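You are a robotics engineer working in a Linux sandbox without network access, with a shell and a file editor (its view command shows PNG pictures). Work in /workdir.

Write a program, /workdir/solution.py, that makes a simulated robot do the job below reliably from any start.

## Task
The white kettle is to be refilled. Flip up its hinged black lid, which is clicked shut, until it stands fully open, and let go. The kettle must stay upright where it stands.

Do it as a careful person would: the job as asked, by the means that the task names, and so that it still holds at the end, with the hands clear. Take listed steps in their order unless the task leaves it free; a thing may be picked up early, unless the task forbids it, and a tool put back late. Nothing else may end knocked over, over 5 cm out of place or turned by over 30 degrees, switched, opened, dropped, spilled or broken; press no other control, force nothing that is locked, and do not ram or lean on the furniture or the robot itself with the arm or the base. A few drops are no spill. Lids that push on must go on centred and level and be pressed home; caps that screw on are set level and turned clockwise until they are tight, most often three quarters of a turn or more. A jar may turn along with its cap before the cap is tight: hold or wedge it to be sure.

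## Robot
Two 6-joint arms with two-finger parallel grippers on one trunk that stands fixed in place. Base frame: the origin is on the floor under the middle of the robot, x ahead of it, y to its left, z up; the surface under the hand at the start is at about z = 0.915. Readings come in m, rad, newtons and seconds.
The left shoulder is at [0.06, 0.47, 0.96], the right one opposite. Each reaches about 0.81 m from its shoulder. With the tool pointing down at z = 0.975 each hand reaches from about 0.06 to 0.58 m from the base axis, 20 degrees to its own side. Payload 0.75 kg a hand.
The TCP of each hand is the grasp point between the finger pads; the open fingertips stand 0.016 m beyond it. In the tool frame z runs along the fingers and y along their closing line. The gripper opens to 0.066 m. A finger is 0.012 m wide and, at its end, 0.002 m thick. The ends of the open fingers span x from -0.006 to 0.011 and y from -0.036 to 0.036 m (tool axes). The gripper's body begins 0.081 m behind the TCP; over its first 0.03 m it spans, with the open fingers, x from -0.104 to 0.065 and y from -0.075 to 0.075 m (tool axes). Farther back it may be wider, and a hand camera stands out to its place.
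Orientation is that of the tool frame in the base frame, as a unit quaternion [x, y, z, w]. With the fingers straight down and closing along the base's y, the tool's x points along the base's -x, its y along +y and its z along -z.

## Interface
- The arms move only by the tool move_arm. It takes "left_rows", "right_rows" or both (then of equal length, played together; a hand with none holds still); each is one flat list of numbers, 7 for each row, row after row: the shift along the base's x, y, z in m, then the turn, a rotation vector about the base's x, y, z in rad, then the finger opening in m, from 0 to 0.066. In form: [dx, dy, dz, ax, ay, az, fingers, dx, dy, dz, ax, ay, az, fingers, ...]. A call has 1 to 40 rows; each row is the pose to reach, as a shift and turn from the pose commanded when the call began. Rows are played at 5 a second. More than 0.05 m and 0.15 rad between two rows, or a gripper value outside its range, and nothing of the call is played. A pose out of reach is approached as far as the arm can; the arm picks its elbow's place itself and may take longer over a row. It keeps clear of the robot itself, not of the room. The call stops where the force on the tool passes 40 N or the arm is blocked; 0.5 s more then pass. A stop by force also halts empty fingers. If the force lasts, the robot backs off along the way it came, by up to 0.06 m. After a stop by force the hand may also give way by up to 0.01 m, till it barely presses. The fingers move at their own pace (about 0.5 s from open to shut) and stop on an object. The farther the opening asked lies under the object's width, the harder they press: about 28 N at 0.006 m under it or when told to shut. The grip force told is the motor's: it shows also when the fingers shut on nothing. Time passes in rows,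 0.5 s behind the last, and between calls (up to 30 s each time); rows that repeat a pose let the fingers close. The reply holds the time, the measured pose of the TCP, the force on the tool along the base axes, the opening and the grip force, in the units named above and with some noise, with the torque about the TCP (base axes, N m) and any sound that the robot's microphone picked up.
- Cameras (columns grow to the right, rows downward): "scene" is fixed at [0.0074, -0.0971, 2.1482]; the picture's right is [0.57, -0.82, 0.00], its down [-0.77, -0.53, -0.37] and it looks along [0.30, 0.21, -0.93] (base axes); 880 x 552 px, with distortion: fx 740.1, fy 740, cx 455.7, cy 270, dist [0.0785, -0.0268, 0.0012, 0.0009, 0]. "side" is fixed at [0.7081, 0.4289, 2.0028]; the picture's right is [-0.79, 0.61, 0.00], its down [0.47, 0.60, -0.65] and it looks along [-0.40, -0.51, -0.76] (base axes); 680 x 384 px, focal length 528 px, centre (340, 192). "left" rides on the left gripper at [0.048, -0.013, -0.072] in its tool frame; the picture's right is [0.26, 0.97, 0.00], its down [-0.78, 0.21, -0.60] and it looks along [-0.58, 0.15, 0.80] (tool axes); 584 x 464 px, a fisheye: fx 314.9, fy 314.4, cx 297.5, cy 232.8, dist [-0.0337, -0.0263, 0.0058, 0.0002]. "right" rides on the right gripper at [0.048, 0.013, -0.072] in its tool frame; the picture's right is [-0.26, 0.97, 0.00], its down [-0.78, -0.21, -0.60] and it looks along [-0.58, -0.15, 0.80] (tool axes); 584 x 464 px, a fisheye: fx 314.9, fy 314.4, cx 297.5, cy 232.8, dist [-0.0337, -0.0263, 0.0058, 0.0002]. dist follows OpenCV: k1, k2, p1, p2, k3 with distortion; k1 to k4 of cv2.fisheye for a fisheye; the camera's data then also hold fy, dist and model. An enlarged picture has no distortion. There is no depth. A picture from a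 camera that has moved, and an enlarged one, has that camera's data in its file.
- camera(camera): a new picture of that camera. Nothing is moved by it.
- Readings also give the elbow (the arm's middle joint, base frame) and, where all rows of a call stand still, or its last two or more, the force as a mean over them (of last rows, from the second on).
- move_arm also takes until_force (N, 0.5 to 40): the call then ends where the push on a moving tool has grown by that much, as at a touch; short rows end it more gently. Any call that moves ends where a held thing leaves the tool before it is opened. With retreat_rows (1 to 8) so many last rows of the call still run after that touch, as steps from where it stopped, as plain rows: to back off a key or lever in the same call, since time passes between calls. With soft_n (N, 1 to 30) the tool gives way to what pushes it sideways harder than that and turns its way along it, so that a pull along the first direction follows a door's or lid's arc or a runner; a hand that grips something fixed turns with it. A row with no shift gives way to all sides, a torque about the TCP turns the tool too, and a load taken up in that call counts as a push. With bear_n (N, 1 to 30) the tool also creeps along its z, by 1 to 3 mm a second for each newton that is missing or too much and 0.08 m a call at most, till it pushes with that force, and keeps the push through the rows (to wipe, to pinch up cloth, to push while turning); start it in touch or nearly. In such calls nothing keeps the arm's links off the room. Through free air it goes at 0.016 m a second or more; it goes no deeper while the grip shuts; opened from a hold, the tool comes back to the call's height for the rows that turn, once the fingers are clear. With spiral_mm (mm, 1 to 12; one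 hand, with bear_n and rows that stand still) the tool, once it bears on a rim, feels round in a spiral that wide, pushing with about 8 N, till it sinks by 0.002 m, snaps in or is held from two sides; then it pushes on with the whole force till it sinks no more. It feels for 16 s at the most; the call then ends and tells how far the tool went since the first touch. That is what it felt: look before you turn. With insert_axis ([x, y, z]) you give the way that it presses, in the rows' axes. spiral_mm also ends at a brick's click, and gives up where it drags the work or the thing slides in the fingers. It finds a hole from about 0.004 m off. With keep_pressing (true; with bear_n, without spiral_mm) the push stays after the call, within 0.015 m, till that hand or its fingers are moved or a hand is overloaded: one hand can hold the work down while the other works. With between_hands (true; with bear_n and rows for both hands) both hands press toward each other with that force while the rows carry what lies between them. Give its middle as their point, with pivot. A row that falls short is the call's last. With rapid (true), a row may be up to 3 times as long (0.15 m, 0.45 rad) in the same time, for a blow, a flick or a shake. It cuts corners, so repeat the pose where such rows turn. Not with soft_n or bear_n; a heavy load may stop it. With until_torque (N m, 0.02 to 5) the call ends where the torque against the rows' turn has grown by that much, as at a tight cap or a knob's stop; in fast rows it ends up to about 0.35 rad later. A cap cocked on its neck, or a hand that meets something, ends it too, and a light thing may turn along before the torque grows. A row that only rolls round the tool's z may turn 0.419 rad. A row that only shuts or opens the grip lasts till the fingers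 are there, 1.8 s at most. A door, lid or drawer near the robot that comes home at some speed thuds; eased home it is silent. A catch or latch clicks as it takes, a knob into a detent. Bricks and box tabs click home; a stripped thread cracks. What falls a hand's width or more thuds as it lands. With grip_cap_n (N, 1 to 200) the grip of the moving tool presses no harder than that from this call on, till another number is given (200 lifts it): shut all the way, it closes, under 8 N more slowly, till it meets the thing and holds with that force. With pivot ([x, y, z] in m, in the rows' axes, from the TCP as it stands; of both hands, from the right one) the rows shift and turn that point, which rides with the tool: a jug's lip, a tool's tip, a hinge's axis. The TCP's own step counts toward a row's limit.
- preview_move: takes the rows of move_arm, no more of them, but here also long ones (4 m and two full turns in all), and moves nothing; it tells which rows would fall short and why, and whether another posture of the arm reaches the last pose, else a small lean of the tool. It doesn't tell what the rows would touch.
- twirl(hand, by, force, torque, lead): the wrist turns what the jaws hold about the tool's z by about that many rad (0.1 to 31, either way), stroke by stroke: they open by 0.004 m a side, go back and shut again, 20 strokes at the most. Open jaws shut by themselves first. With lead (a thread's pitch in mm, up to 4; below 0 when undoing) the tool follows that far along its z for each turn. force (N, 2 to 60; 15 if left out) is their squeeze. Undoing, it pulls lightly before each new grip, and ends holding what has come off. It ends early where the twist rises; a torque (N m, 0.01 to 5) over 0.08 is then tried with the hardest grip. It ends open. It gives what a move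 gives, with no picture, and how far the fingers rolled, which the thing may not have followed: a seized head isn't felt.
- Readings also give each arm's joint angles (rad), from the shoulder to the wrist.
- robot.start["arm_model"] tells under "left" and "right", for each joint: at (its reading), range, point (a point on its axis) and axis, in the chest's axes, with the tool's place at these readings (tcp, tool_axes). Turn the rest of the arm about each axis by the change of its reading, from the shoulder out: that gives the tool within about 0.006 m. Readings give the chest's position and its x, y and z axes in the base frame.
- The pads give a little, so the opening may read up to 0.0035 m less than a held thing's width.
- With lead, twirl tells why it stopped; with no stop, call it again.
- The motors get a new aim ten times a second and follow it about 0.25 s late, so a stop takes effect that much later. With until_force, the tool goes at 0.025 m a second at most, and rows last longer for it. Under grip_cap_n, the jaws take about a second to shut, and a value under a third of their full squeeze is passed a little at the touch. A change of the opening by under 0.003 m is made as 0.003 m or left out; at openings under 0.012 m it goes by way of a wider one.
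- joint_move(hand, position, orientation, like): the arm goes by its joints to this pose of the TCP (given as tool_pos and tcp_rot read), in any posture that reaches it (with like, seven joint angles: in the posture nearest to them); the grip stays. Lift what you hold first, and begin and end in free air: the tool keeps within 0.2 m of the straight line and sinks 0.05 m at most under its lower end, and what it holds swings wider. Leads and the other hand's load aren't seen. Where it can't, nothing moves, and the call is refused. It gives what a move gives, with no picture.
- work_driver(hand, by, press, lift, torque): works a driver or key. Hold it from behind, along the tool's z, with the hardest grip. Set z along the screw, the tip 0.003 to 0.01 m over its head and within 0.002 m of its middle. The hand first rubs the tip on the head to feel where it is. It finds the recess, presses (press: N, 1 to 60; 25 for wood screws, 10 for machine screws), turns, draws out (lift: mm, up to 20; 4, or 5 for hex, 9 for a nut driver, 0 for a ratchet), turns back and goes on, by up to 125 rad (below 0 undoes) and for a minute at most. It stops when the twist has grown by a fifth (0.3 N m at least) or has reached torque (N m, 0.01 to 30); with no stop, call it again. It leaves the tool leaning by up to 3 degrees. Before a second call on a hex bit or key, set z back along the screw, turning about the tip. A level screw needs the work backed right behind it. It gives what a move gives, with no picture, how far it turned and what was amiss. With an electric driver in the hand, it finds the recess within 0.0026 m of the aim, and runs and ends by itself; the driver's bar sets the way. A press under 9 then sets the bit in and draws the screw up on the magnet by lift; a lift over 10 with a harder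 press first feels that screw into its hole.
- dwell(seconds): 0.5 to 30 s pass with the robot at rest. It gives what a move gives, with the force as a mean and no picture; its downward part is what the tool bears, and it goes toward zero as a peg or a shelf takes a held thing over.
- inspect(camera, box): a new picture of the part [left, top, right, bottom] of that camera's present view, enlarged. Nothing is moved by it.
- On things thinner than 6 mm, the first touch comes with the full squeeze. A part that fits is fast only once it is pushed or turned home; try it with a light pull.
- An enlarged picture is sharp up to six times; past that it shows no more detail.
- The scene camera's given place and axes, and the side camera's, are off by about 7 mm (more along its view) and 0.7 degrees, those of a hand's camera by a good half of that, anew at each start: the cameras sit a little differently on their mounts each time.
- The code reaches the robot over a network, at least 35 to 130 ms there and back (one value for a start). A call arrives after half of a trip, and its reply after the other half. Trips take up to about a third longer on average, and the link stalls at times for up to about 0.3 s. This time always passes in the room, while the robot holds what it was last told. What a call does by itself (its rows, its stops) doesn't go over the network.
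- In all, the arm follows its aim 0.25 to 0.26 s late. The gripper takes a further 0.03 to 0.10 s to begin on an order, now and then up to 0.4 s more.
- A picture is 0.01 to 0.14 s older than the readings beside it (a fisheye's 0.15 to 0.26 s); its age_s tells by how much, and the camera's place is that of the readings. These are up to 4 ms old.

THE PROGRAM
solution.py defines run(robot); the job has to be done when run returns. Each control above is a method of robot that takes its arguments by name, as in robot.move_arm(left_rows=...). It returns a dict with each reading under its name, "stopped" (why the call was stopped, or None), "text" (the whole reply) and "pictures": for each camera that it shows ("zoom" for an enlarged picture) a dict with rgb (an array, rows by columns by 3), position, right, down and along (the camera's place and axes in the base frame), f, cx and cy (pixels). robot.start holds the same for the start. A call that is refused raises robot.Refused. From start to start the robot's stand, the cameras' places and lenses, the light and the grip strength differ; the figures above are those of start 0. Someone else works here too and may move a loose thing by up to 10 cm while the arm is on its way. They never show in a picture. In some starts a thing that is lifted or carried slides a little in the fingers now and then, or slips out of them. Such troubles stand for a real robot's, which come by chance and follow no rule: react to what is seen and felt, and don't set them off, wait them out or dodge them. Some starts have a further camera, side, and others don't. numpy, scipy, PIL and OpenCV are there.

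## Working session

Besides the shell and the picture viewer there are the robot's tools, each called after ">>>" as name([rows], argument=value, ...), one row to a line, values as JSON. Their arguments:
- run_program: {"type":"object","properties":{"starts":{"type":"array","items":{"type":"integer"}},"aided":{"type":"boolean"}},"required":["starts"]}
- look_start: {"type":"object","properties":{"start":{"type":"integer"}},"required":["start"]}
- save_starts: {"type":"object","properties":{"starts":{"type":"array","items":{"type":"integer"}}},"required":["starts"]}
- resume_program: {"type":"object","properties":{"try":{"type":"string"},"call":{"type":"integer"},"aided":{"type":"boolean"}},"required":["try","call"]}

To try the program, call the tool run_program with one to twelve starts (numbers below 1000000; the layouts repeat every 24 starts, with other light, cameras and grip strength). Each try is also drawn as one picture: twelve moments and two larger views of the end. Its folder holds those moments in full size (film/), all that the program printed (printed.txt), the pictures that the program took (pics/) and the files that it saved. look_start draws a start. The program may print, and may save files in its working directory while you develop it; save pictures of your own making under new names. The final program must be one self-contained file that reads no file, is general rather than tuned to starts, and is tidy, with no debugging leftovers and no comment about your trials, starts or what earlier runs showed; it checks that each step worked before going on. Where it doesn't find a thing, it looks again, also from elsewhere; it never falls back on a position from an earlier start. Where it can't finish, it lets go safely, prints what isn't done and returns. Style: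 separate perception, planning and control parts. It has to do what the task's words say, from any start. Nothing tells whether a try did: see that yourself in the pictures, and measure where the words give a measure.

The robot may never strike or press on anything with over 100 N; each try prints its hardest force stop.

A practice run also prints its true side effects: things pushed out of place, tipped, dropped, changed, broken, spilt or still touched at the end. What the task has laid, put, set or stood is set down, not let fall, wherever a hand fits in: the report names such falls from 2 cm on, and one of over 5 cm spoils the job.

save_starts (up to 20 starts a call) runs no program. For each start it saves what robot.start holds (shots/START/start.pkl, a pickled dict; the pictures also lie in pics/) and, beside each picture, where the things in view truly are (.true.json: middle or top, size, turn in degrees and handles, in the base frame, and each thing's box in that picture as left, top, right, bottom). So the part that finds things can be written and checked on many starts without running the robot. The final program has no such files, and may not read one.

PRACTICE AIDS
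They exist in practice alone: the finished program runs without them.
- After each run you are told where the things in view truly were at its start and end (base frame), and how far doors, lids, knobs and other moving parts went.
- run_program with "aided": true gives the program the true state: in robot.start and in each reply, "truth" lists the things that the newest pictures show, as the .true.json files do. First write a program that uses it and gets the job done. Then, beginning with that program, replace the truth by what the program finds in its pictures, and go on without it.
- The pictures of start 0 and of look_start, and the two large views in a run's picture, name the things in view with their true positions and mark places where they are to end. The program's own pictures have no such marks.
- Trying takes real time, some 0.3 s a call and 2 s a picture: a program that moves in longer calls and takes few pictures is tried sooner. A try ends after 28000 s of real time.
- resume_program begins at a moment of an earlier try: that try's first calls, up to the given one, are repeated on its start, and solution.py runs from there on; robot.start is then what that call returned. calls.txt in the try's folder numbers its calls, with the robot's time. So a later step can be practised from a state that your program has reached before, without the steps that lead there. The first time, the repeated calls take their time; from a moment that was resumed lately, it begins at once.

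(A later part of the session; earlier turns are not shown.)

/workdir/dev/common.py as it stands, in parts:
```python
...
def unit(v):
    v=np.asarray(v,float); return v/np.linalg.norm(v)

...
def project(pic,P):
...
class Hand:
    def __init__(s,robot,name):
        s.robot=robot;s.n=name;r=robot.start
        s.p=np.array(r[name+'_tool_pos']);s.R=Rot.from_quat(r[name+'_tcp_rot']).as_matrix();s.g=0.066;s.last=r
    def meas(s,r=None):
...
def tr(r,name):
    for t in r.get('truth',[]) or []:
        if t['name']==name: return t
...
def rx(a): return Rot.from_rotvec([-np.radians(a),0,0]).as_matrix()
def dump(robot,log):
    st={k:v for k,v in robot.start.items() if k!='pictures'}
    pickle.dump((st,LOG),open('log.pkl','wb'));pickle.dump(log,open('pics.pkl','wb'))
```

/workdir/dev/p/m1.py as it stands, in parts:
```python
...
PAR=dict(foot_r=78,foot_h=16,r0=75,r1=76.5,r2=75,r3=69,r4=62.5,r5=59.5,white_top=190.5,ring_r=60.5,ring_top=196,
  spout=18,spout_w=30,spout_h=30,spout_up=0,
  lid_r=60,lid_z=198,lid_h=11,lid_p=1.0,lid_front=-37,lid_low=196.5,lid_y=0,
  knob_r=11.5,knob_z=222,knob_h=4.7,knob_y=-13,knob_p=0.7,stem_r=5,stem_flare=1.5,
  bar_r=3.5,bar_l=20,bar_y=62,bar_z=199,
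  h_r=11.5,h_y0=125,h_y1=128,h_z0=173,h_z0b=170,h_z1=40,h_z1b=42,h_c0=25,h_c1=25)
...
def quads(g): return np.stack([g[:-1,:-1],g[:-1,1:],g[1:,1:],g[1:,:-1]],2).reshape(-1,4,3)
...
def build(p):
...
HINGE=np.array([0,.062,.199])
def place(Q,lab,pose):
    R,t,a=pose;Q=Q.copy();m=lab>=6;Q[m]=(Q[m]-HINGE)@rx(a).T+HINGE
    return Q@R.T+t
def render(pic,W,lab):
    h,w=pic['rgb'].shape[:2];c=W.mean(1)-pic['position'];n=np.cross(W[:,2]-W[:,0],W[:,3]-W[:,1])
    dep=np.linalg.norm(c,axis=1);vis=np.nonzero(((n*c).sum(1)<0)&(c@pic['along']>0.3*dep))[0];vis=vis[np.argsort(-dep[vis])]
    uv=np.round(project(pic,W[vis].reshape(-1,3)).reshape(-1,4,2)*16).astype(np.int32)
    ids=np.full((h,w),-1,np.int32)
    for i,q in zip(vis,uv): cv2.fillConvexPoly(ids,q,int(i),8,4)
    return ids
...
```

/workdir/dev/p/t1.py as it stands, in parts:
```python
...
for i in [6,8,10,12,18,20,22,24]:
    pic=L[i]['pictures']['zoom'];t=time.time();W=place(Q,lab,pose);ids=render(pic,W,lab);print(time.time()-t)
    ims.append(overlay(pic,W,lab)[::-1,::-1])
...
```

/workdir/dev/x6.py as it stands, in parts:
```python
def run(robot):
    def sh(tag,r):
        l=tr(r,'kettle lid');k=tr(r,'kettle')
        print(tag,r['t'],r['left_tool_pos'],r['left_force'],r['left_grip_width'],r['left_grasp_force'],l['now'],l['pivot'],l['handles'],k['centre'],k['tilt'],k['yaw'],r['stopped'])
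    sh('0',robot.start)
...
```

View /workdir/dev/v.png

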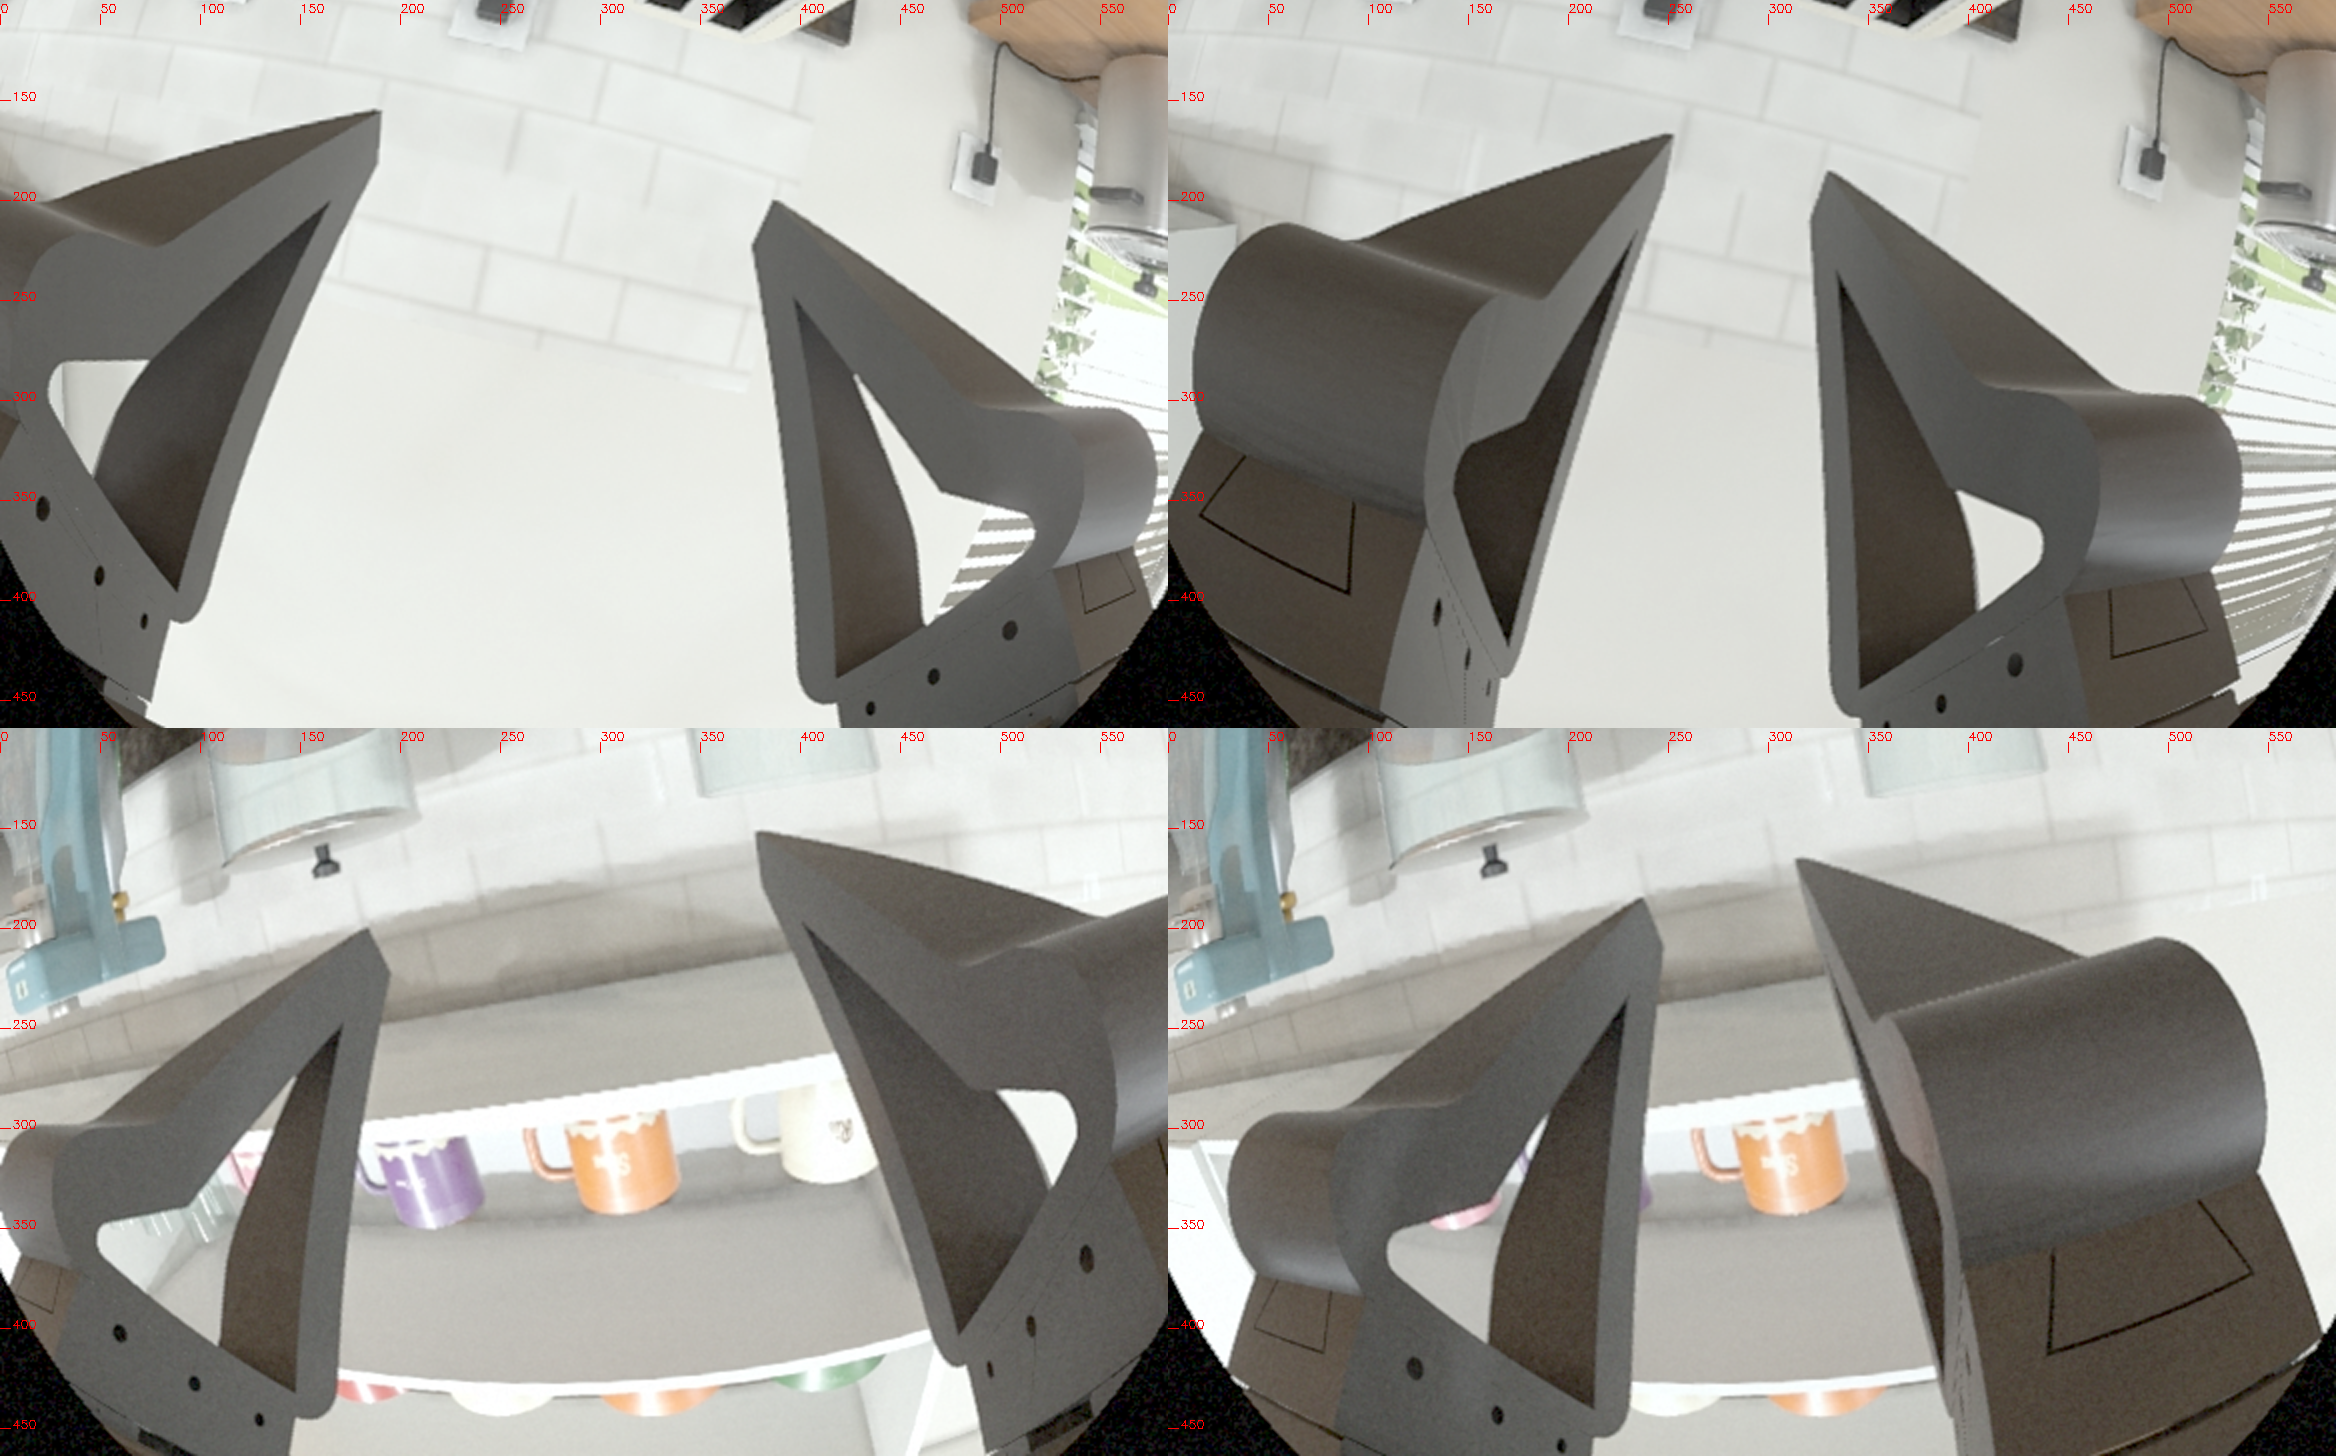

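```bash
cd /workdir/dev/p && cat > t2.py <<'EOF'
from m1 import *
from scipy.optimize import least_squares
st=pickle.load(open('/workdir/shots/2/start.pkl','rb'))
def tool_cam(st,h):
    R=Rot.from_quat(st[h+'_tcp_rot']).as_matrix();p=np.array(st[h+'_tool_pos']);c=dict(st['pictures'][h])
    c['position']=R.T@(np.array(c['position'])-p)
    for k in('right','down','along'):c[k]=R.T@np.array(c[k])
    return c
for s in (2,3,7,20):
    s_=pickle.load(open(f'/workdir/shots/{s}/start.pkl','rb'))
    for h in('left','right'):
        c=tool_cam(s_,h);print(s,h,[np.round(c[k],4).tolist() for k in('position','right','along')],c['f'],c['fy'],c['cx'],c['cy'],c['dist'],s_[h+'_tcp_rot'],st['pictures'][h]['position'])
obs=[('left',.066,-1,dict(A=(190,155),B=(189.5,180.5),C=(102.5,400),D=(22.5,200),P=(165,200),W=(89,396),K=(80,223))),
('left',.066,1,dict(A=(387,200),B=(376,223),C=(399,440),D=(522.5,302.5),P=(396.5,246.5),W=(418,439),K=(482,300))),
('left',.025,-1,dict(A=(252.5,167),B=(250,195),D=(93.5,220),P=(235,214),W=(170.5,423),K=(188,250))),
('left',.025,1,dict(A=(330.5,185.5),B=(321,209),D=(477,295),P=(335,234.5),W=(345.5,445),C=(331,445))),
('right',.066,-1,dict(A=(184,200),B=(195,222),D=(32.5,297),P=(171,247),W=(148,432.5),C=(168,433))),
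('right',.066,1,dict(A=(378,151.5),B=(380.5,178.5),D=(552.5,194.5),P=(402,196.5),W=(479,403.5),K=(480,219))),
('right',.025,-1,dict(A=(238,185),B=(247.5,208.5),D=(88.5,291),P=(229.5,233.5),W=(213,441))),
('right',.025,1,dict(A=(314,165),D=(458.5,216)))]
names='ABCDPWK';C={h:tool_cam(st,h) for h in('left','right')}
def cam(h,x):
    o=x[-12:-6] if h=='left' else x[-6:];c=dict(C[h]);c['position']=c['position']+o[:3]*1e-3;R=Rot.from_rotvec(np.radians(o[3:])).as_matrix()
    for k in('right','down','along'):c[k]=R@c[k]
    return c
def res(x):
    r=[]
    for h,g,s,d in obs:
        for k,uv in d.items():
            P=x[3*names.index(k):][:3]*1e-3;r+=list(project(cam(h,x),[P[0],s*(P[1]+g/2),P[2]])[0]-np.array(uv)+.25)
    return np.r_[r,x[-12:]/np.tile([3,3,3,.4,.4,.4],2)]
o=least_squares(res,np.r_[np.tile([0,0,0.],7),np.zeros(12)],loss='soft_l1')
for i,k in enumerate(names):print(k,o.x[3*i:3*i+3].round(1))
print(o.x[-12:].round(2));print(np.round(o.fun,1))
EOF
python3 t2.py
```

```text
2 left [[0.0488, -0.0133, -0.0728], [0.2558, 0.9667, 0.0004], [-0.577, 0.1525, 0.8024]] 314.9 314.4 297.5 232.8 [-0.0337 -0.0263  0.0058  0.0002] [0.001, 1.0, -0.001, -0.003] [0.2519 0.4571 1.2316]
2 right [[0.0479, 0.0126, -0.0727], [-0.2565, 0.9666, 0.0015], [-0.576, -0.1541, 0.8028]] 314.9 314.4 297.5 232.8 [-0.0337 -0.0263  0.0058  0.0002] [0.0, 1.0, 0.002, -0.003] [ 0.2529 -0.4577  1.2312]
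3 left [[0.0477, -0.0124, -0.0728], [0.2553, 0.9669, 0.0016], [-0.577, 0.1511, 0.8026]] 314.9 314.4 297.5 232.8 [-0.0337 -0.0263  0.0058  0.0002] [0.0, 1.0, 0.0, -0.004] [0.2519 0.4571 1.2316]
3 right [[0.0484, 0.0131, -0.0727], [-0.2555, 0.9668, 0.0013], [-0.5768, -0.1536, 0.8023]] 314.9 314.4 297.5 232.8 [-0.0337 -0.0263  0.0058  0.0002] [0.001, 1.0, 0.001, -0.004] [ 0.2529 -0.4577  1.2312]
7 left [[0.0489, -0.0131, -0.0726], [0.2554, 0.9668, 0.0002], [-0.5759, 0.152, 0.8033]] 314.9 314.4 297.5 232.8 [-0.0337 -0.0263  0.0058  0.0002] [0.0, 1.0, -0.001, -0.004] [0.2519 0.4571 1.2316]
7 right [[0.0487, 0.0125, -0.0724], [-0.2561, 0.9666, 0.0008], [-0.5768, -0.1535, 0.8023]] 314.9 314.4 297.5 232.8 [-0.0337 -0.0263  0.0058  0.0002] [-0.001, 1.0, -0.001, -0.003] [ 0.2529 -0.4577  1.2312]
20 left [[0.0479, -0.012, -0.0724], [0.2552, 0.9669, 0.0011], [-0.5777, 0.1516, 0.802]] 314.9 314.4 297.5 232.8 [-0.0337 -0.0263  0.0058  0.0002] [-0.001, 1.0, 0.001, -0.004] [0.2519 0.4571 1.2316]
20 right [[0.0486, 0.0131, -0.0725], [-0.2574, 0.9663, -0.0014], [-0.5777, -0.1527, 0.8019]] 314.9 314.4 297.5 232.8 [-0.0337 -0.0263  0.0058  0.0002] [-0.001, 1.0, -0.001, -0.003] [ 0.2529 -0.4577  1.2312]
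A [ 6.6  0.3 16.9]
B [-2.  -0.6 15. ]
C [-27.3   6.7 -52.2]
D [ 17.9  23.4 -36.6]
P [ 0.4  2.  -1.2]
W [-19.    7.2 -54.8]
K [ 16.6   6.3 -36.9]
[ 0.97  3.38 -0.06 -0.24  0.08 -0.01 -0.97  5.51  0.06 -0.09 -0.08 -0.02]
[ 0.7  0.1 -0.2  1.  -0.6  0.2 -1.7  0.5  0.4 -0.8 -0.8 -0.1  0.6  0.2
 -0.1  0.1  0.3 -0.4 -0.1 -0.3  6.3 -0.6  0.7  1.9 -0.4 -0.4  1.8  1.2
  0.2  0.5 -0.2 -1.1  1.8  0.3 -0.1 -0.3  0.1  0.9 -0.7 -1.  -0.  -0.1
 -0.6  0.5 -0.9 -0.2  0.1  0.4 -0.2 -0.8 -0.4 -1.9 -0.2 -0.4 -0.4 -0.3
 11.8  0.4  0.5  0.1 -0.2 -0.  -0.2  1.9  0.3  0.2  0.   0.2 -0.8 -0.2
 -0.4 -0.3  0.5  0.5 -1.9  0.2 -0.5 -0.6  0.5 -0.2 -1.6 -0.6  0.2  0.1
  0.3 -0.3  0.4  0.3  1.2  0.1  0.3  1.1 -0.  -0.6  0.2 -0.  -0.3  1.8
  0.  -0.2 -0.2 -0.1]
```

```bash
cd /workdir/dev/p && cat > m2.py <<'EOF'
from m1 import *
from scipy.ndimage import map_coordinates
TONE=np.array([0,-1,1,0,-1,-1,-1,-1,-1])
def rays(pic,uv):
    x=(uv[:,0]-pic['cx'])/pic['f'];y=(uv[:,1]-pic['cy'])/pic.get('fy',pic['f']);r=np.hypot(x,y)+1e-12;d=pic.get('dist')
    if pic.get('model')=='fisheye':
        th=r.copy()
        for _ in range(8): t2=th*th;th=r/(1+t2*(d[0]+t2*(d[1]+t2*(d[2]+t2*d[3]))))
    else: th=np.arctan(r)
    c=np.stack([x/r*np.sin(th),y/r*np.sin(th),np.cos(th)],1)
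    return c@np.array([pic['right'],pic['down'],pic['along']])
def outline(pic,W,lab,mask=None,step=3):
    ids=render(pic,W,lab);L=np.where(ids>=0,lab[ids],0).astype(np.uint8);h,w=L.shape
    dep=np.r_[np.linalg.norm(W.mean(1)-pic['position'],axis=1),9]
    U,N=[],[]
    for k in np.unique(lab):
        for c in cv2.findContours((L==k).astype(np.uint8),cv2.RETR_LIST,cv2.CHAIN_APPROX_NONE)[0]:
            c=c[:,0].astype(float)
            if len(c)<20: continue
            t=np.roll(c,-3,0)-np.roll(c,3,0);n=np.linalg.norm(t,axis=1);ok=n>5
            c=(np.roll(c,1,0)+c+np.roll(c,-1,0))/3
            U.append(c[ok][::step]);N.append((np.c_[-t[:,1],t[:,0]]/np.maximum(n,1)[:,None])[ok][::step])
    U,N=np.vstack(U),np.vstack(N)
    ok=(U>4).all(1)&(U<[w-5,h-5]).all(1);U,N=U[ok],N[ok]
    at=lambda im,P:im[np.round(P[:,1]).astype(int),np.round(P[:,0]).astype(int)]
    fi,fo=at(ids,U-.5*N),at(ids,U+1.6*N);li,lo=at(L,U-.5*N),at(L,U+1.6*N)
    ok=(fi>=0)&(li!=lo)&(dep[fi]<dep[fo])
    if mask is not None: ok&=~at(mask,U)
    U,N,fi,li,lo=U[ok],N[ok],fi[ok],li[ok],lo[ok]
    P=pic['position']+rays(pic,U)*dep[fi][:,None]
    return dict(U=U,N=N,P=P,face=fi,li=li,lo=lo,sign=np.sign(TONE[lo]-TONE[li])*((TONE[li]>0)|(TONE[lo]>0)))
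def evidence(pic,o,reach):
    if 'g' not in pic: pic['g']=cv2.GaussianBlur(np.log(pic['rgb'].astype(np.float32)+25),(0,0),0.8)
    k=np.arange(-reach-2,reach+3,dtype=np.float32);T=o['N'][:,::-1]*[1,-1];prof=0
    for s in(-2,0,2):
        xy=(o['U'][:,None]+k[None,:,None]*o['N'][:,None]+s*T[:,None]).astype(np.float32)
        prof=prof+cv2.remap(pic['g'],xy[...,0],xy[...,1],cv2.INTER_LINEAR,borderMode=cv2.BORDER_REPLICATE)/3
    d=prof[:,2:]-prof[:,:-2];m=np.sqrt((d**2).mean(2));sg=o['sign'][:,None]
    m=np.where(sg*d.mean(2)<0,0,m)
    a,b,c=m[:,:-2],m[:,1:-1],m[:,2:];peak=(b>a)&(b>=c)
    off=k[2:-2]+np.where(peak,.5*(a-c)/np.minimum(a-2*b+c,-1e-9),0)
    thr=np.where(sg!=0,0.3,0.12)
    return off,peak*b**2/(b**2+thr**2)
def moved(pose,d):
    R,t,a=pose;c=t+R@[0,0,.2];dR=Rot.from_rotvec(d[3:6]).as_matrix()
    return dR@R,c+d[:3]+dR@(t-c),a+np.degrees(d[6])
def jac(pic,pose,o):
    R,t,a=pose;P=o['P'];u=project(pic,P)
    G=np.stack([((project(pic,P+1e-5*e)-u)*o['N']).sum(1)/1e-5 for e in np.eye(3)],1)
    return G,np.c_[G,np.cross(P-t-R@[0,0,.2],G),(np.cross(-R[:,0],P-t-R@HINGE)*G).sum(1)*(o['li']>=6)]
def fit(pic,Q,lab,pose,sd,sig=(16,11,8,5.5,4,3,2,1.5,1,1),mask=None):
    tot=np.zeros(7);Pi=np.diag(1/np.array(sd)**2)
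    for s in sig:
        o=outline(pic,place(Q,lab,pose),lab,mask);off,e=evidence(pic,o,int(2.5*s+2));G,J=jac(pic,pose,o);d=np.zeros(7)
        for _ in range(5):
            w=e*np.exp(-.5*((off-(J@d)[:,None])/s)**2);W=w.sum(1);m=(w*off).sum(1)/(W+1e-9);c=W/(W+.25)/(s*s+1)/6
            d=np.linalg.solve(J.T@(c[:,None]*J)+Pi,J.T@(c*m)-Pi@tot)
        pose=moved(pose,d);tot+=d
    o.update(c=W/(W+.25),m=m-J@d,G=G,J=J)
    return pose,o
def fingers(g):
    tip=np.array([[6.6,0,16.5],[6.8,1,16.5],[-2,1,15.3],[-2,-.3,15.3]]);mid=np.array([[16.6,6.3,-37],[17.9,23.4,-37],[-21.7,23,-37],[-21.7,5.1,-37]])
    b0=np.array([[27,7,-40],[27,30,-40],[-23,30,-40],[-23,5,-40]]);b1=np.array([[28,8,-60],[28,32,-60],[-31,32,-60],[-31,7,-60]])
    rings=np.vstack([np.linspace(tip,mid,9),np.linspace(b0,b1,4)]);rings=np.concatenate([rings,rings[:,:1]],1)*1e-3+[0,g/2,0]
    return np.vstack([quads(rings),quads(rings*[1,-1,1])])
MOUNT={'left':(np.array([.0484,-.0128,-.0726]),np.array([.2555,.9668,0]),np.array([-.577,.1525,.8024])),'right':(np.array([.0484,.0128,-.0726]),np.array([-.2555,.9668,0]),np.array([-.577,-.1525,.8024]))}
def tool_of(pic,h):
    p,r,a=MOUNT[h];r=unit(r);a=unit(a-r*(a@r));M=np.array([r,np.cross(a,r),a]).T
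    R=np.array([pic['right'],pic['down'],pic['along']]).T@M.T
    return np.array(pic['position'])-R@p,R
def finger_mask(pic,h,g,off=(0,0,0),grow=9):
    p,R=tool_of(pic,h);F=(fingers(g)-np.array(off))@R.T+p;m=np.zeros(pic['rgb'].shape[:2],np.uint8)
    for q in F:
        if ((q-pic['position'])@pic['along']>0.005).all(): cv2.fillConvexPoly(m,np.round(project(pic,q)).astype(np.int32),1)
    return cv2.dilate(m,np.ones((grow,grow),np.uint8))>0
def draw(pic,o,scale=1,mask=None):
    im=(255*(pic['rgb']/255.)**0.6).astype(np.uint8)
    if mask is not None: im[mask]=im[mask]*np.array([1,1,.6])
    im=cv2.resize(im,None,fx=scale,fy=scale,interpolation=cv2.INTER_CUBIC)
    for (x,y),c in zip(o['U'],o['c']): cv2.circle(im,(int((x+.5)*scale),int((y+.5)*scale)),1,(0,255,0) if c>.4 else(255,0,0),-1)
    return im
def shift_search(pic,Q,lab,pose,mask,reach=90):
    ids=render(pic,place(Q,lab,pose),lab);L=np.where(ids>=0,lab[ids],0);M=cv2.dilate((L>0).astype(np.uint8),np.ones((15,15),np.uint8)).astype(np.float32)
    T=(L==2).astype(np.float32);T=(T-T[M>0].mean())*M
    g=np.log(pic['rgb'].min(2)+25.).astype(np.float32);g=cv2.copyMakeBorder(g,reach,reach,reach,reach,cv2.BORDER_CONSTANT,value=float(np.percentile(g,30)))
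    s=cv2.matchTemplate(g,T,cv2.TM_CCORR);y,x=np.unravel_index(s.argmax(),s.shape)
    R,t,a=pose;c=t+R@[0,0,.12];u=project(pic,c)+[x-reach,y-reach];v0=unit(c-pic['position']);v1=rays(pic,u)[0]
    dR=Rot.from_rotvec(np.cross(v0,v1)).as_matrix()
    return dR@R,pic['position']+dR@(t-pic['position']),a
EOF
cat > t3.py <<'EOF'
from m2 import *
import time
L=pickle.load(open('/workdir/runs/014_start2/pics.pkl','rb'))
Q,lab=build(PAR)
OFF=dict(left=np.array([1,3.4,0])*1e-3,right=np.array([-1,5.5,0])*1e-3)
ims=[];V=[]
for i in [6,8,10,12,18,20,22,24]:
    pic=L[i]['pictures']['zoom'];t=time.time();h='left' if i<13 else 'right';mask=finger_mask(pic,h,.066,OFF[h])
    pose=shift_search(pic,Q,lab,(np.eye(3),np.array([.44,-.02,.915]),0),mask)
    pose,o=fit(pic,Q,lab,pose,[.02]*3+[.07,.07,.1,1e-4],mask=mask);print(time.time()-t,pose[1].round(4),np.degrees(Rot.from_matrix(pose[0]).as_rotvec()).round(1),o['c'].mean(),len(o['c']))
    ims.append(draw(pic,o,1,mask)[::-1,::-1]);V.append([pic,mask,pose])
pickle.dump(V,open('views1.pkl','wb'))
cv2.imwrite('/workdir/dev/v.png',np.vstack([np.hstack(ims[:4]),np.hstack(ims[4:])])[...,::-1])
EOF
python3 t3.py
```

```text
0.16597270965576172 [ 0.4486 -0.0179  0.914 ] [ 2.2 -0.7  4.3] 0.4835377455154833 657
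0.15566396713256836 [ 0.4397 -0.0361  0.9252] [-0.1  0.  -4.2] 0.5848358162942021 734
0.16935253143310547 [ 0.4495 -0.0263  0.9137] [ 0.9 -1.3  0.6] 0.4254871681069386 796
0.173492431640625 [ 0.4417 -0.0111  0.9017] [4.8 0.2 1.9] 0.5454973284885647 697
0.16115021705627441 [ 0.4105 -0.0206  0.9143] [ 0.7  6.2 -1.7] 0.5770542797668105 512
0.16110873222351074 [ 0.4214 -0.0556  0.8837] [-0.6  7.  -6.2] 0.5286304612244204 652
0.16028451919555664 [ 0.4156 -0.0282  0.912 ] [0.6 6.7 1.6] 0.5436220419455337 660
0.13889074325561523 [ 0.4326 -0.0105  0.9422] [3.8 3.6 0.6] 0.5559129911820998 511
```

View /workdir/dev/v.png

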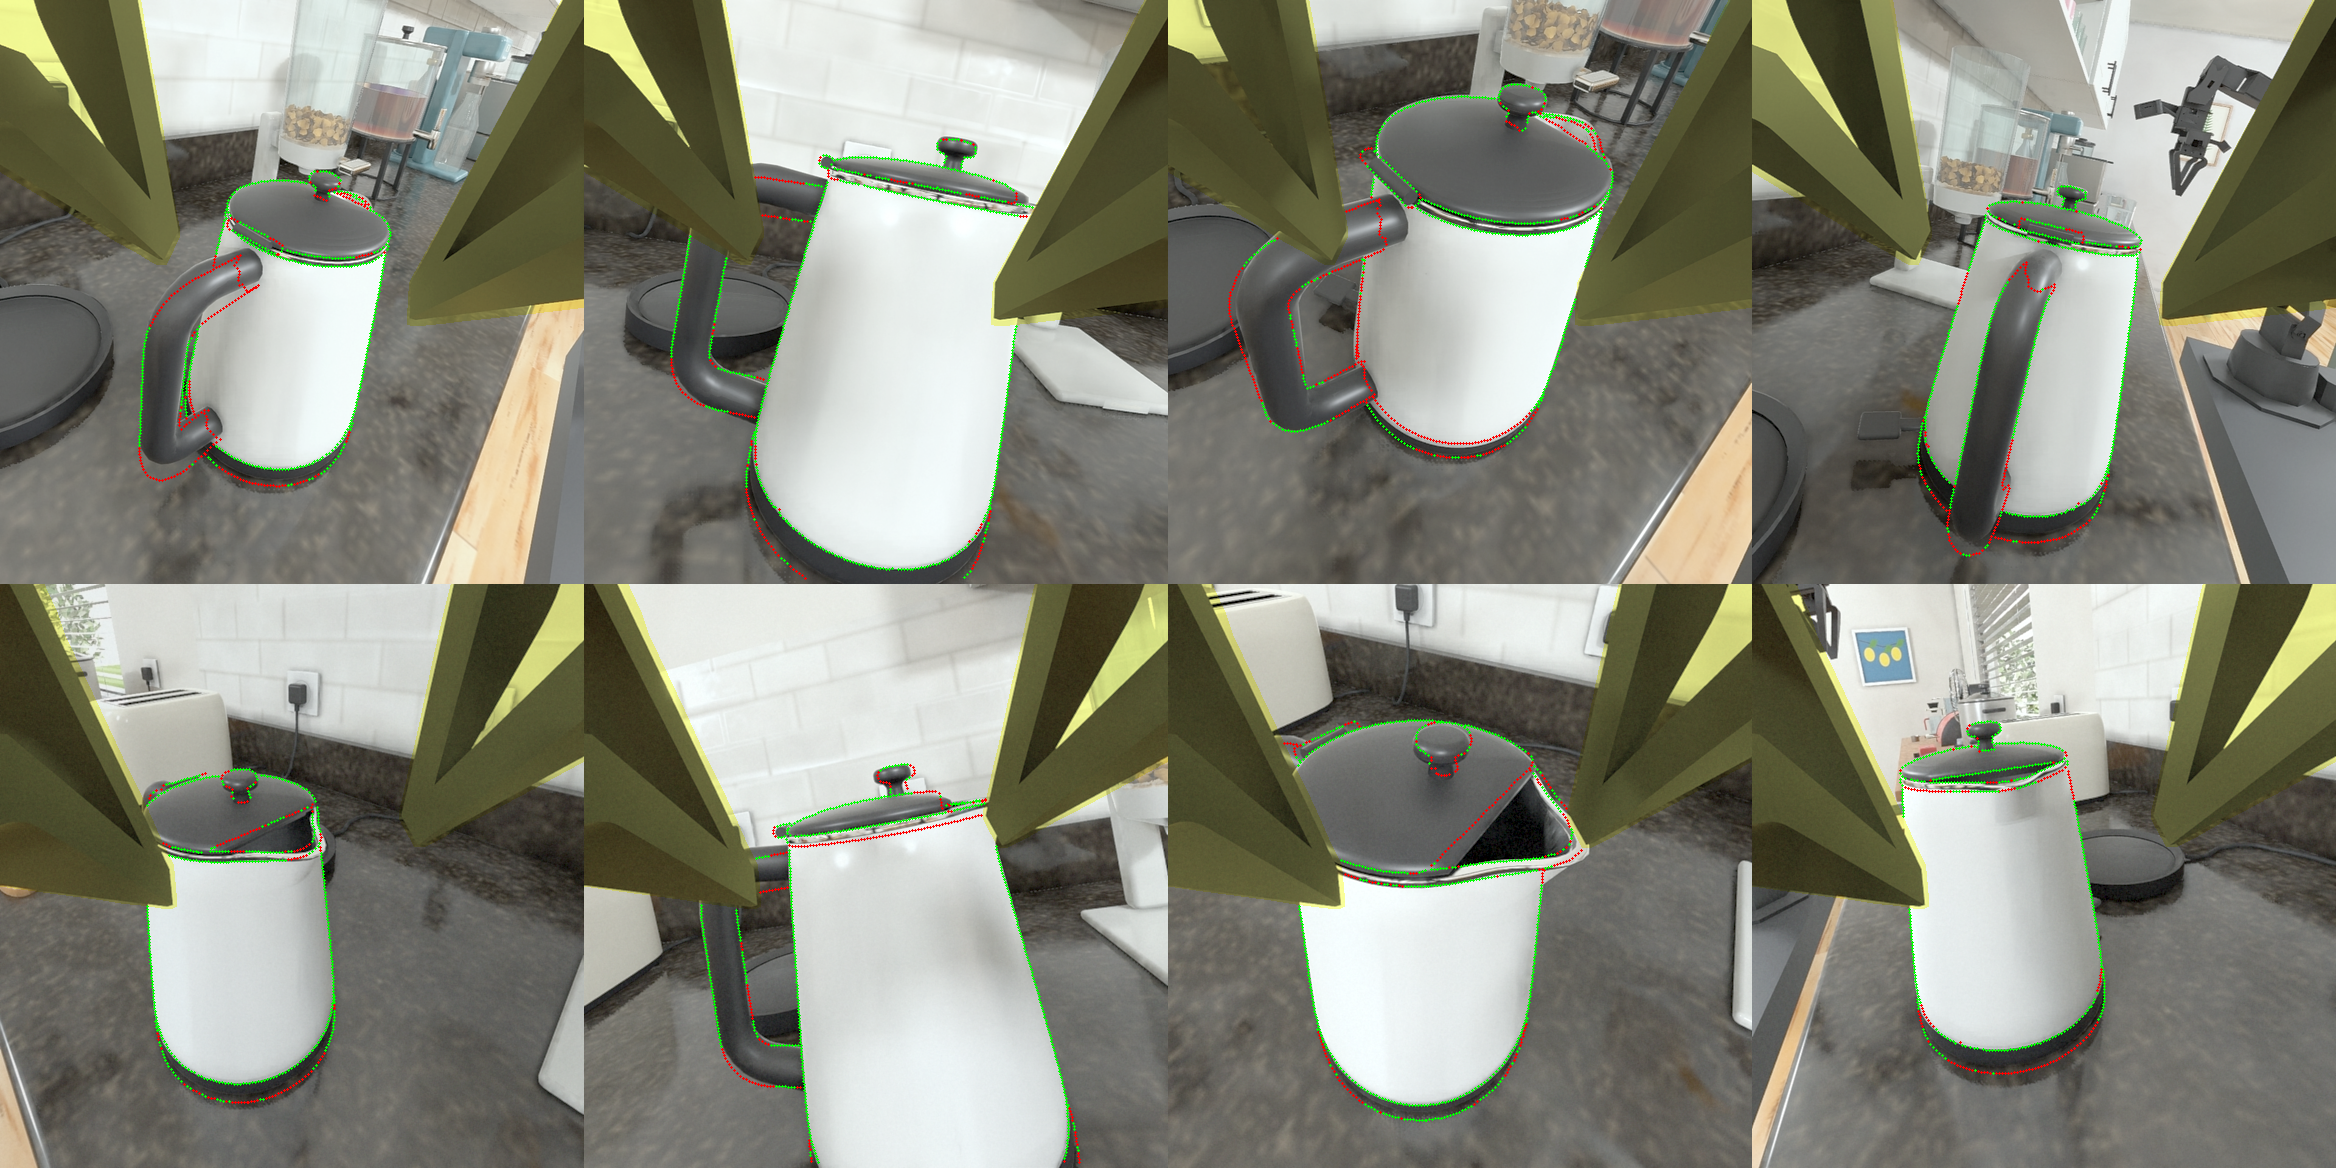

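```bash
cd /workdir/dev/p && cat > t4.py <<'EOF'
from m2 import *
from common import tr
Q,lab=build(PAR)
OFF=dict(left=np.array([1,3.4,0])*1e-3,right=np.array([-1,5.5,0])*1e-3)
L=pickle.load(open('/workdir/runs/007_start2/pics.pkl','rb'))
ims=[];V=[];pose=(np.eye(3),np.array([.448,-.022,.914]),0)
for i,r in enumerate(L):
    pic=r['pictures']['left'];h='left';g=.066 if i<3 else .023 if i<10 else .04;mask=finger_mask(pic,h,g,OFF[h]);l=tr(r,'kettle lid');a=l['now']
    pose=(pose[0],pose[1],a)
    pose,o=fit(pic,Q,lab,pose,[.006]*3+[.03,.03,.03,1e-4],mask=mask,sig=(20,16,11,8,5.5,4,3,2,2));p,R=tool_of(pic,h)
    K=pose[0]@(rx(a)@(np.array([0,-.013,.222])-HINGE)+HINGE)+pose[1]
    print(a,pose[1].round(4),np.degrees(Rot.from_matrix(pose[0]).as_rotvec()).round(1),o['c'].mean().round(2),len(o['c']),'knob in tool',((R.T@(K-p)+OFF[h])*1e3).round(1))
    ims.append(draw(pic,o,1,mask)[::-1,::-1]);V.append([pic,mask,pose])
ims.append(ims[0]*0)
pickle.dump(V,open('views2.pkl','wb'))
cv2.imwrite('/workdir/dev/v.png',np.vstack([np.hstack(ims[:4]),np.hstack(ims[4:8]),np.hstack(ims[8:])])[...,::-1])
EOF
python3 t4.py
cat > t5.py <<'EOF'
from m2 import *
V=pickle.load(open('views1.pkl','rb'))+pickle.load(open('views2.pkl','rb'))
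p=dict(PAR);p.update(h_z0=178,h_z0b=176,h_z1=42,h_z1b=48,h_r=10.5,lid_front=-41,foot_h=14,foot_r=75,h_c0=32)
p0=dict(p);keys=list(p);sd={k:5. for k in keys};sd.update(knob_z=.1,knob_y=.1,bar_y=.3,bar_z=.3,ring_top=.5,lid_p=.2,knob_p=.2,spout=1,h_c0=15,h_c1=15,spout_w=10,spout_h=10,lid_y=1,spout_up=1,ring_r=1,lid_low=1)
S=np.array([sd[k] for k in keys])
for s in (6,6,5,4,4,3,3,3,2.5,2,2,2,1.5,1.5,1.5,1.2,1.2,1.2,1,1,1,1):
    Q,lab=build(p);dQ=np.stack([(build({**p,k:p[k]+.01})[0]-Q).mean(1)/.01 for k in keys],1)
    n=len(keys);A=np.zeros((n+7*len(V),)*2);b=np.zeros(len(A));sc=[]
    for i,v in enumerate(V):
        pic,mask,pose=v;f=1.5 if i>8 else 1
        pose,o=fit(pic,Q,lab,pose,[.01]*3+[.05]*3+[1e-4],sig=(s*f,),mask=mask);v[2]=pose;v[:]=v[:3]
        G=o['G']@pose[0];m=o['li']>=6;G[m]=G[m]@rx(pose[2])
        Js=np.einsum('nj,nkj->nk',G,dQ[o['face']]);J=np.c_[Js,o['J']];w=o['c']/(f*f*(s*s+1))/3;idx=np.r_[:n,n+7*i:n+7*i+7]
        A[np.ix_(idx,idx)]+=J.T@(w[:,None]*J)+np.diag(np.r_[np.zeros(n),1/np.array([.01]*3+[.05]*3+[1e-4])**2]);b[idx]+=J.T@(w*o['m']);sc.append(o['c'].mean())
    A[:n,:n]+=np.diag(1/S**2);b[:n]-=np.array([p[k]-p0[k] for k in keys])/S**2
    e=np.zeros(len(A));e[keys.index('h_y1')]=e[keys.index('h_r')]=1
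    d=np.linalg.solve(A,b)
    for k,x in zip(keys,d):p[k]+=x
    for i,v in enumerate(V):v[2]=moved(v[2],d[n+7*i:][:7])
    print(s,np.mean(sc).round(3))
print({k:round(float(x),2) for k,x in p.items()});pickle.dump(p,open('par.pkl','wb'))
Q,lab=build(p);ims=[]
for i,(pic,mask,pose) in enumerate(V):
    pose,o=fit(pic,Q,lab,pose,[.01]*3+[.05]*3+[1e-4],sig=(1.2,1.2),mask=mask);ims.append(draw(pic,o)[::-1,::-1])
cv2.imwrite('/workdir/dev/v.png',np.vstack([np.hstack(ims[:4]),np.hstack(ims[4:8]),np.hstack([ims[i] for i in(9,10,14,18)])])[...,::-1])
EOF
python3 t5.py
```

```text
-0.0 [ 0.4411 -0.028   0.9153] [ 0.6 -0.4 -2. ] 0.72 309 knob in tool [  8.9  11.4 117.5]
-0.0 [ 0.4397 -0.0287  0.9144] [ 0.8 -0.8 -3.1] 0.65 351 knob in tool [ 5.1 -1.8 41.7]
-0.0 [ 0.4383 -0.024   0.914 ] [ 2.1 -0.7 -2.1] 0.61 431 knob in tool [-1.7 -5.5 11.2]
-0.0 [ 0.4399 -0.0257  0.9137] [ 1.9 -0.8 -1.2] 0.63 412 knob in tool [-1.7 -0.1 11.3]
4.5 [ 0.4399 -0.0274  0.9148] [ 1.2 -1.2  0.1] 0.59 394 knob in tool [-1.7 -0.2 11.1]
17.9 [ 0.4398 -0.0279  0.9138] [ 1.  -1.2 -0.4] 0.6 363 knob in tool [-2.9  0.8 11. ]
34.8 [ 0.4423 -0.0304  0.9112] [ 0.9 -1.3  0.8] 0.64 310 knob in tool [-2.6  1.1 10.2]
46.9 [ 0.4447 -0.0316  0.9093] [ 0.4 -2.   0.8] 0.63 297 knob in tool [-1.7  1.2  9.7]
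59.2 [ 0.4457 -0.035   0.9084] [-0.4 -2.5  1.6] 0.63 323 knob in tool [-0.6  0.4  8.7]
71.9 [ 0.4424 -0.0358  0.9071] [-0.4 -1.8  2.1] 0.64 323 knob in tool [-0.1  0.7  8.8]
81.8 [ 0.4393 -0.0285  0.9063] [ 0.4 -0.6  2.7] 0.64 373 knob in tool [0.3 0.9 6. ]
6 0.796
6 0.798
5 0.785
4 0.77
4 0.771
3 0.753
3 0.755
3 0.755
2.5 0.742
2 0.724
2 0.722
2 0.724
1.5 0.695
1.5 0.696
1.5 0.695
1.2 0.67
1.2 0.67
1.2 0.67
1 0.646
1 0.646
1 0.646
1 0.646
{'foot_r': 77.72, 'foot_h': 16.75, 'r0': 78.18, 'r1': 77.91, 'r2': 75.94, 'r3': 69.34, 'r4': 62.79, 'r5': 58.83, 'white_top': 195.63, 'ring_r': 59.08, 'ring_top': 196.4, 'spout': 19.83, 'spout_w': 27.31, 'spout_h': 35.96, 'spout_up': 0.21, 'lid_r': 59.62, 'lid_z': 198.65, 'lid_h': 9.28, 'lid_p': 0.75, 'lid_front': -40.32, 'lid_low': 195.77, 'lid_y': 0.58, 'knob_r': 11.7, 'knob_z': 221.97, 'knob_h': 4.9, 'knob_y': -12.95, 'knob_p': 0.46, 'stem_r': 5.19, 'stem_flare': 0.04, 'bar_r': 3.64, 'bar_l': 14.04, 'bar_y': 62.07, 'bar_z': 198.94, 'h_r': 11.34, 'h_y0': 121.87, 'h_y1': 127.02, 'h_z0': 176.93, 'h_z0b': 183.46, 'h_z1': 35.8, 'h_z1b': 51.35, 'h_c0': 36.8, 'h_c1': 26.26}
```

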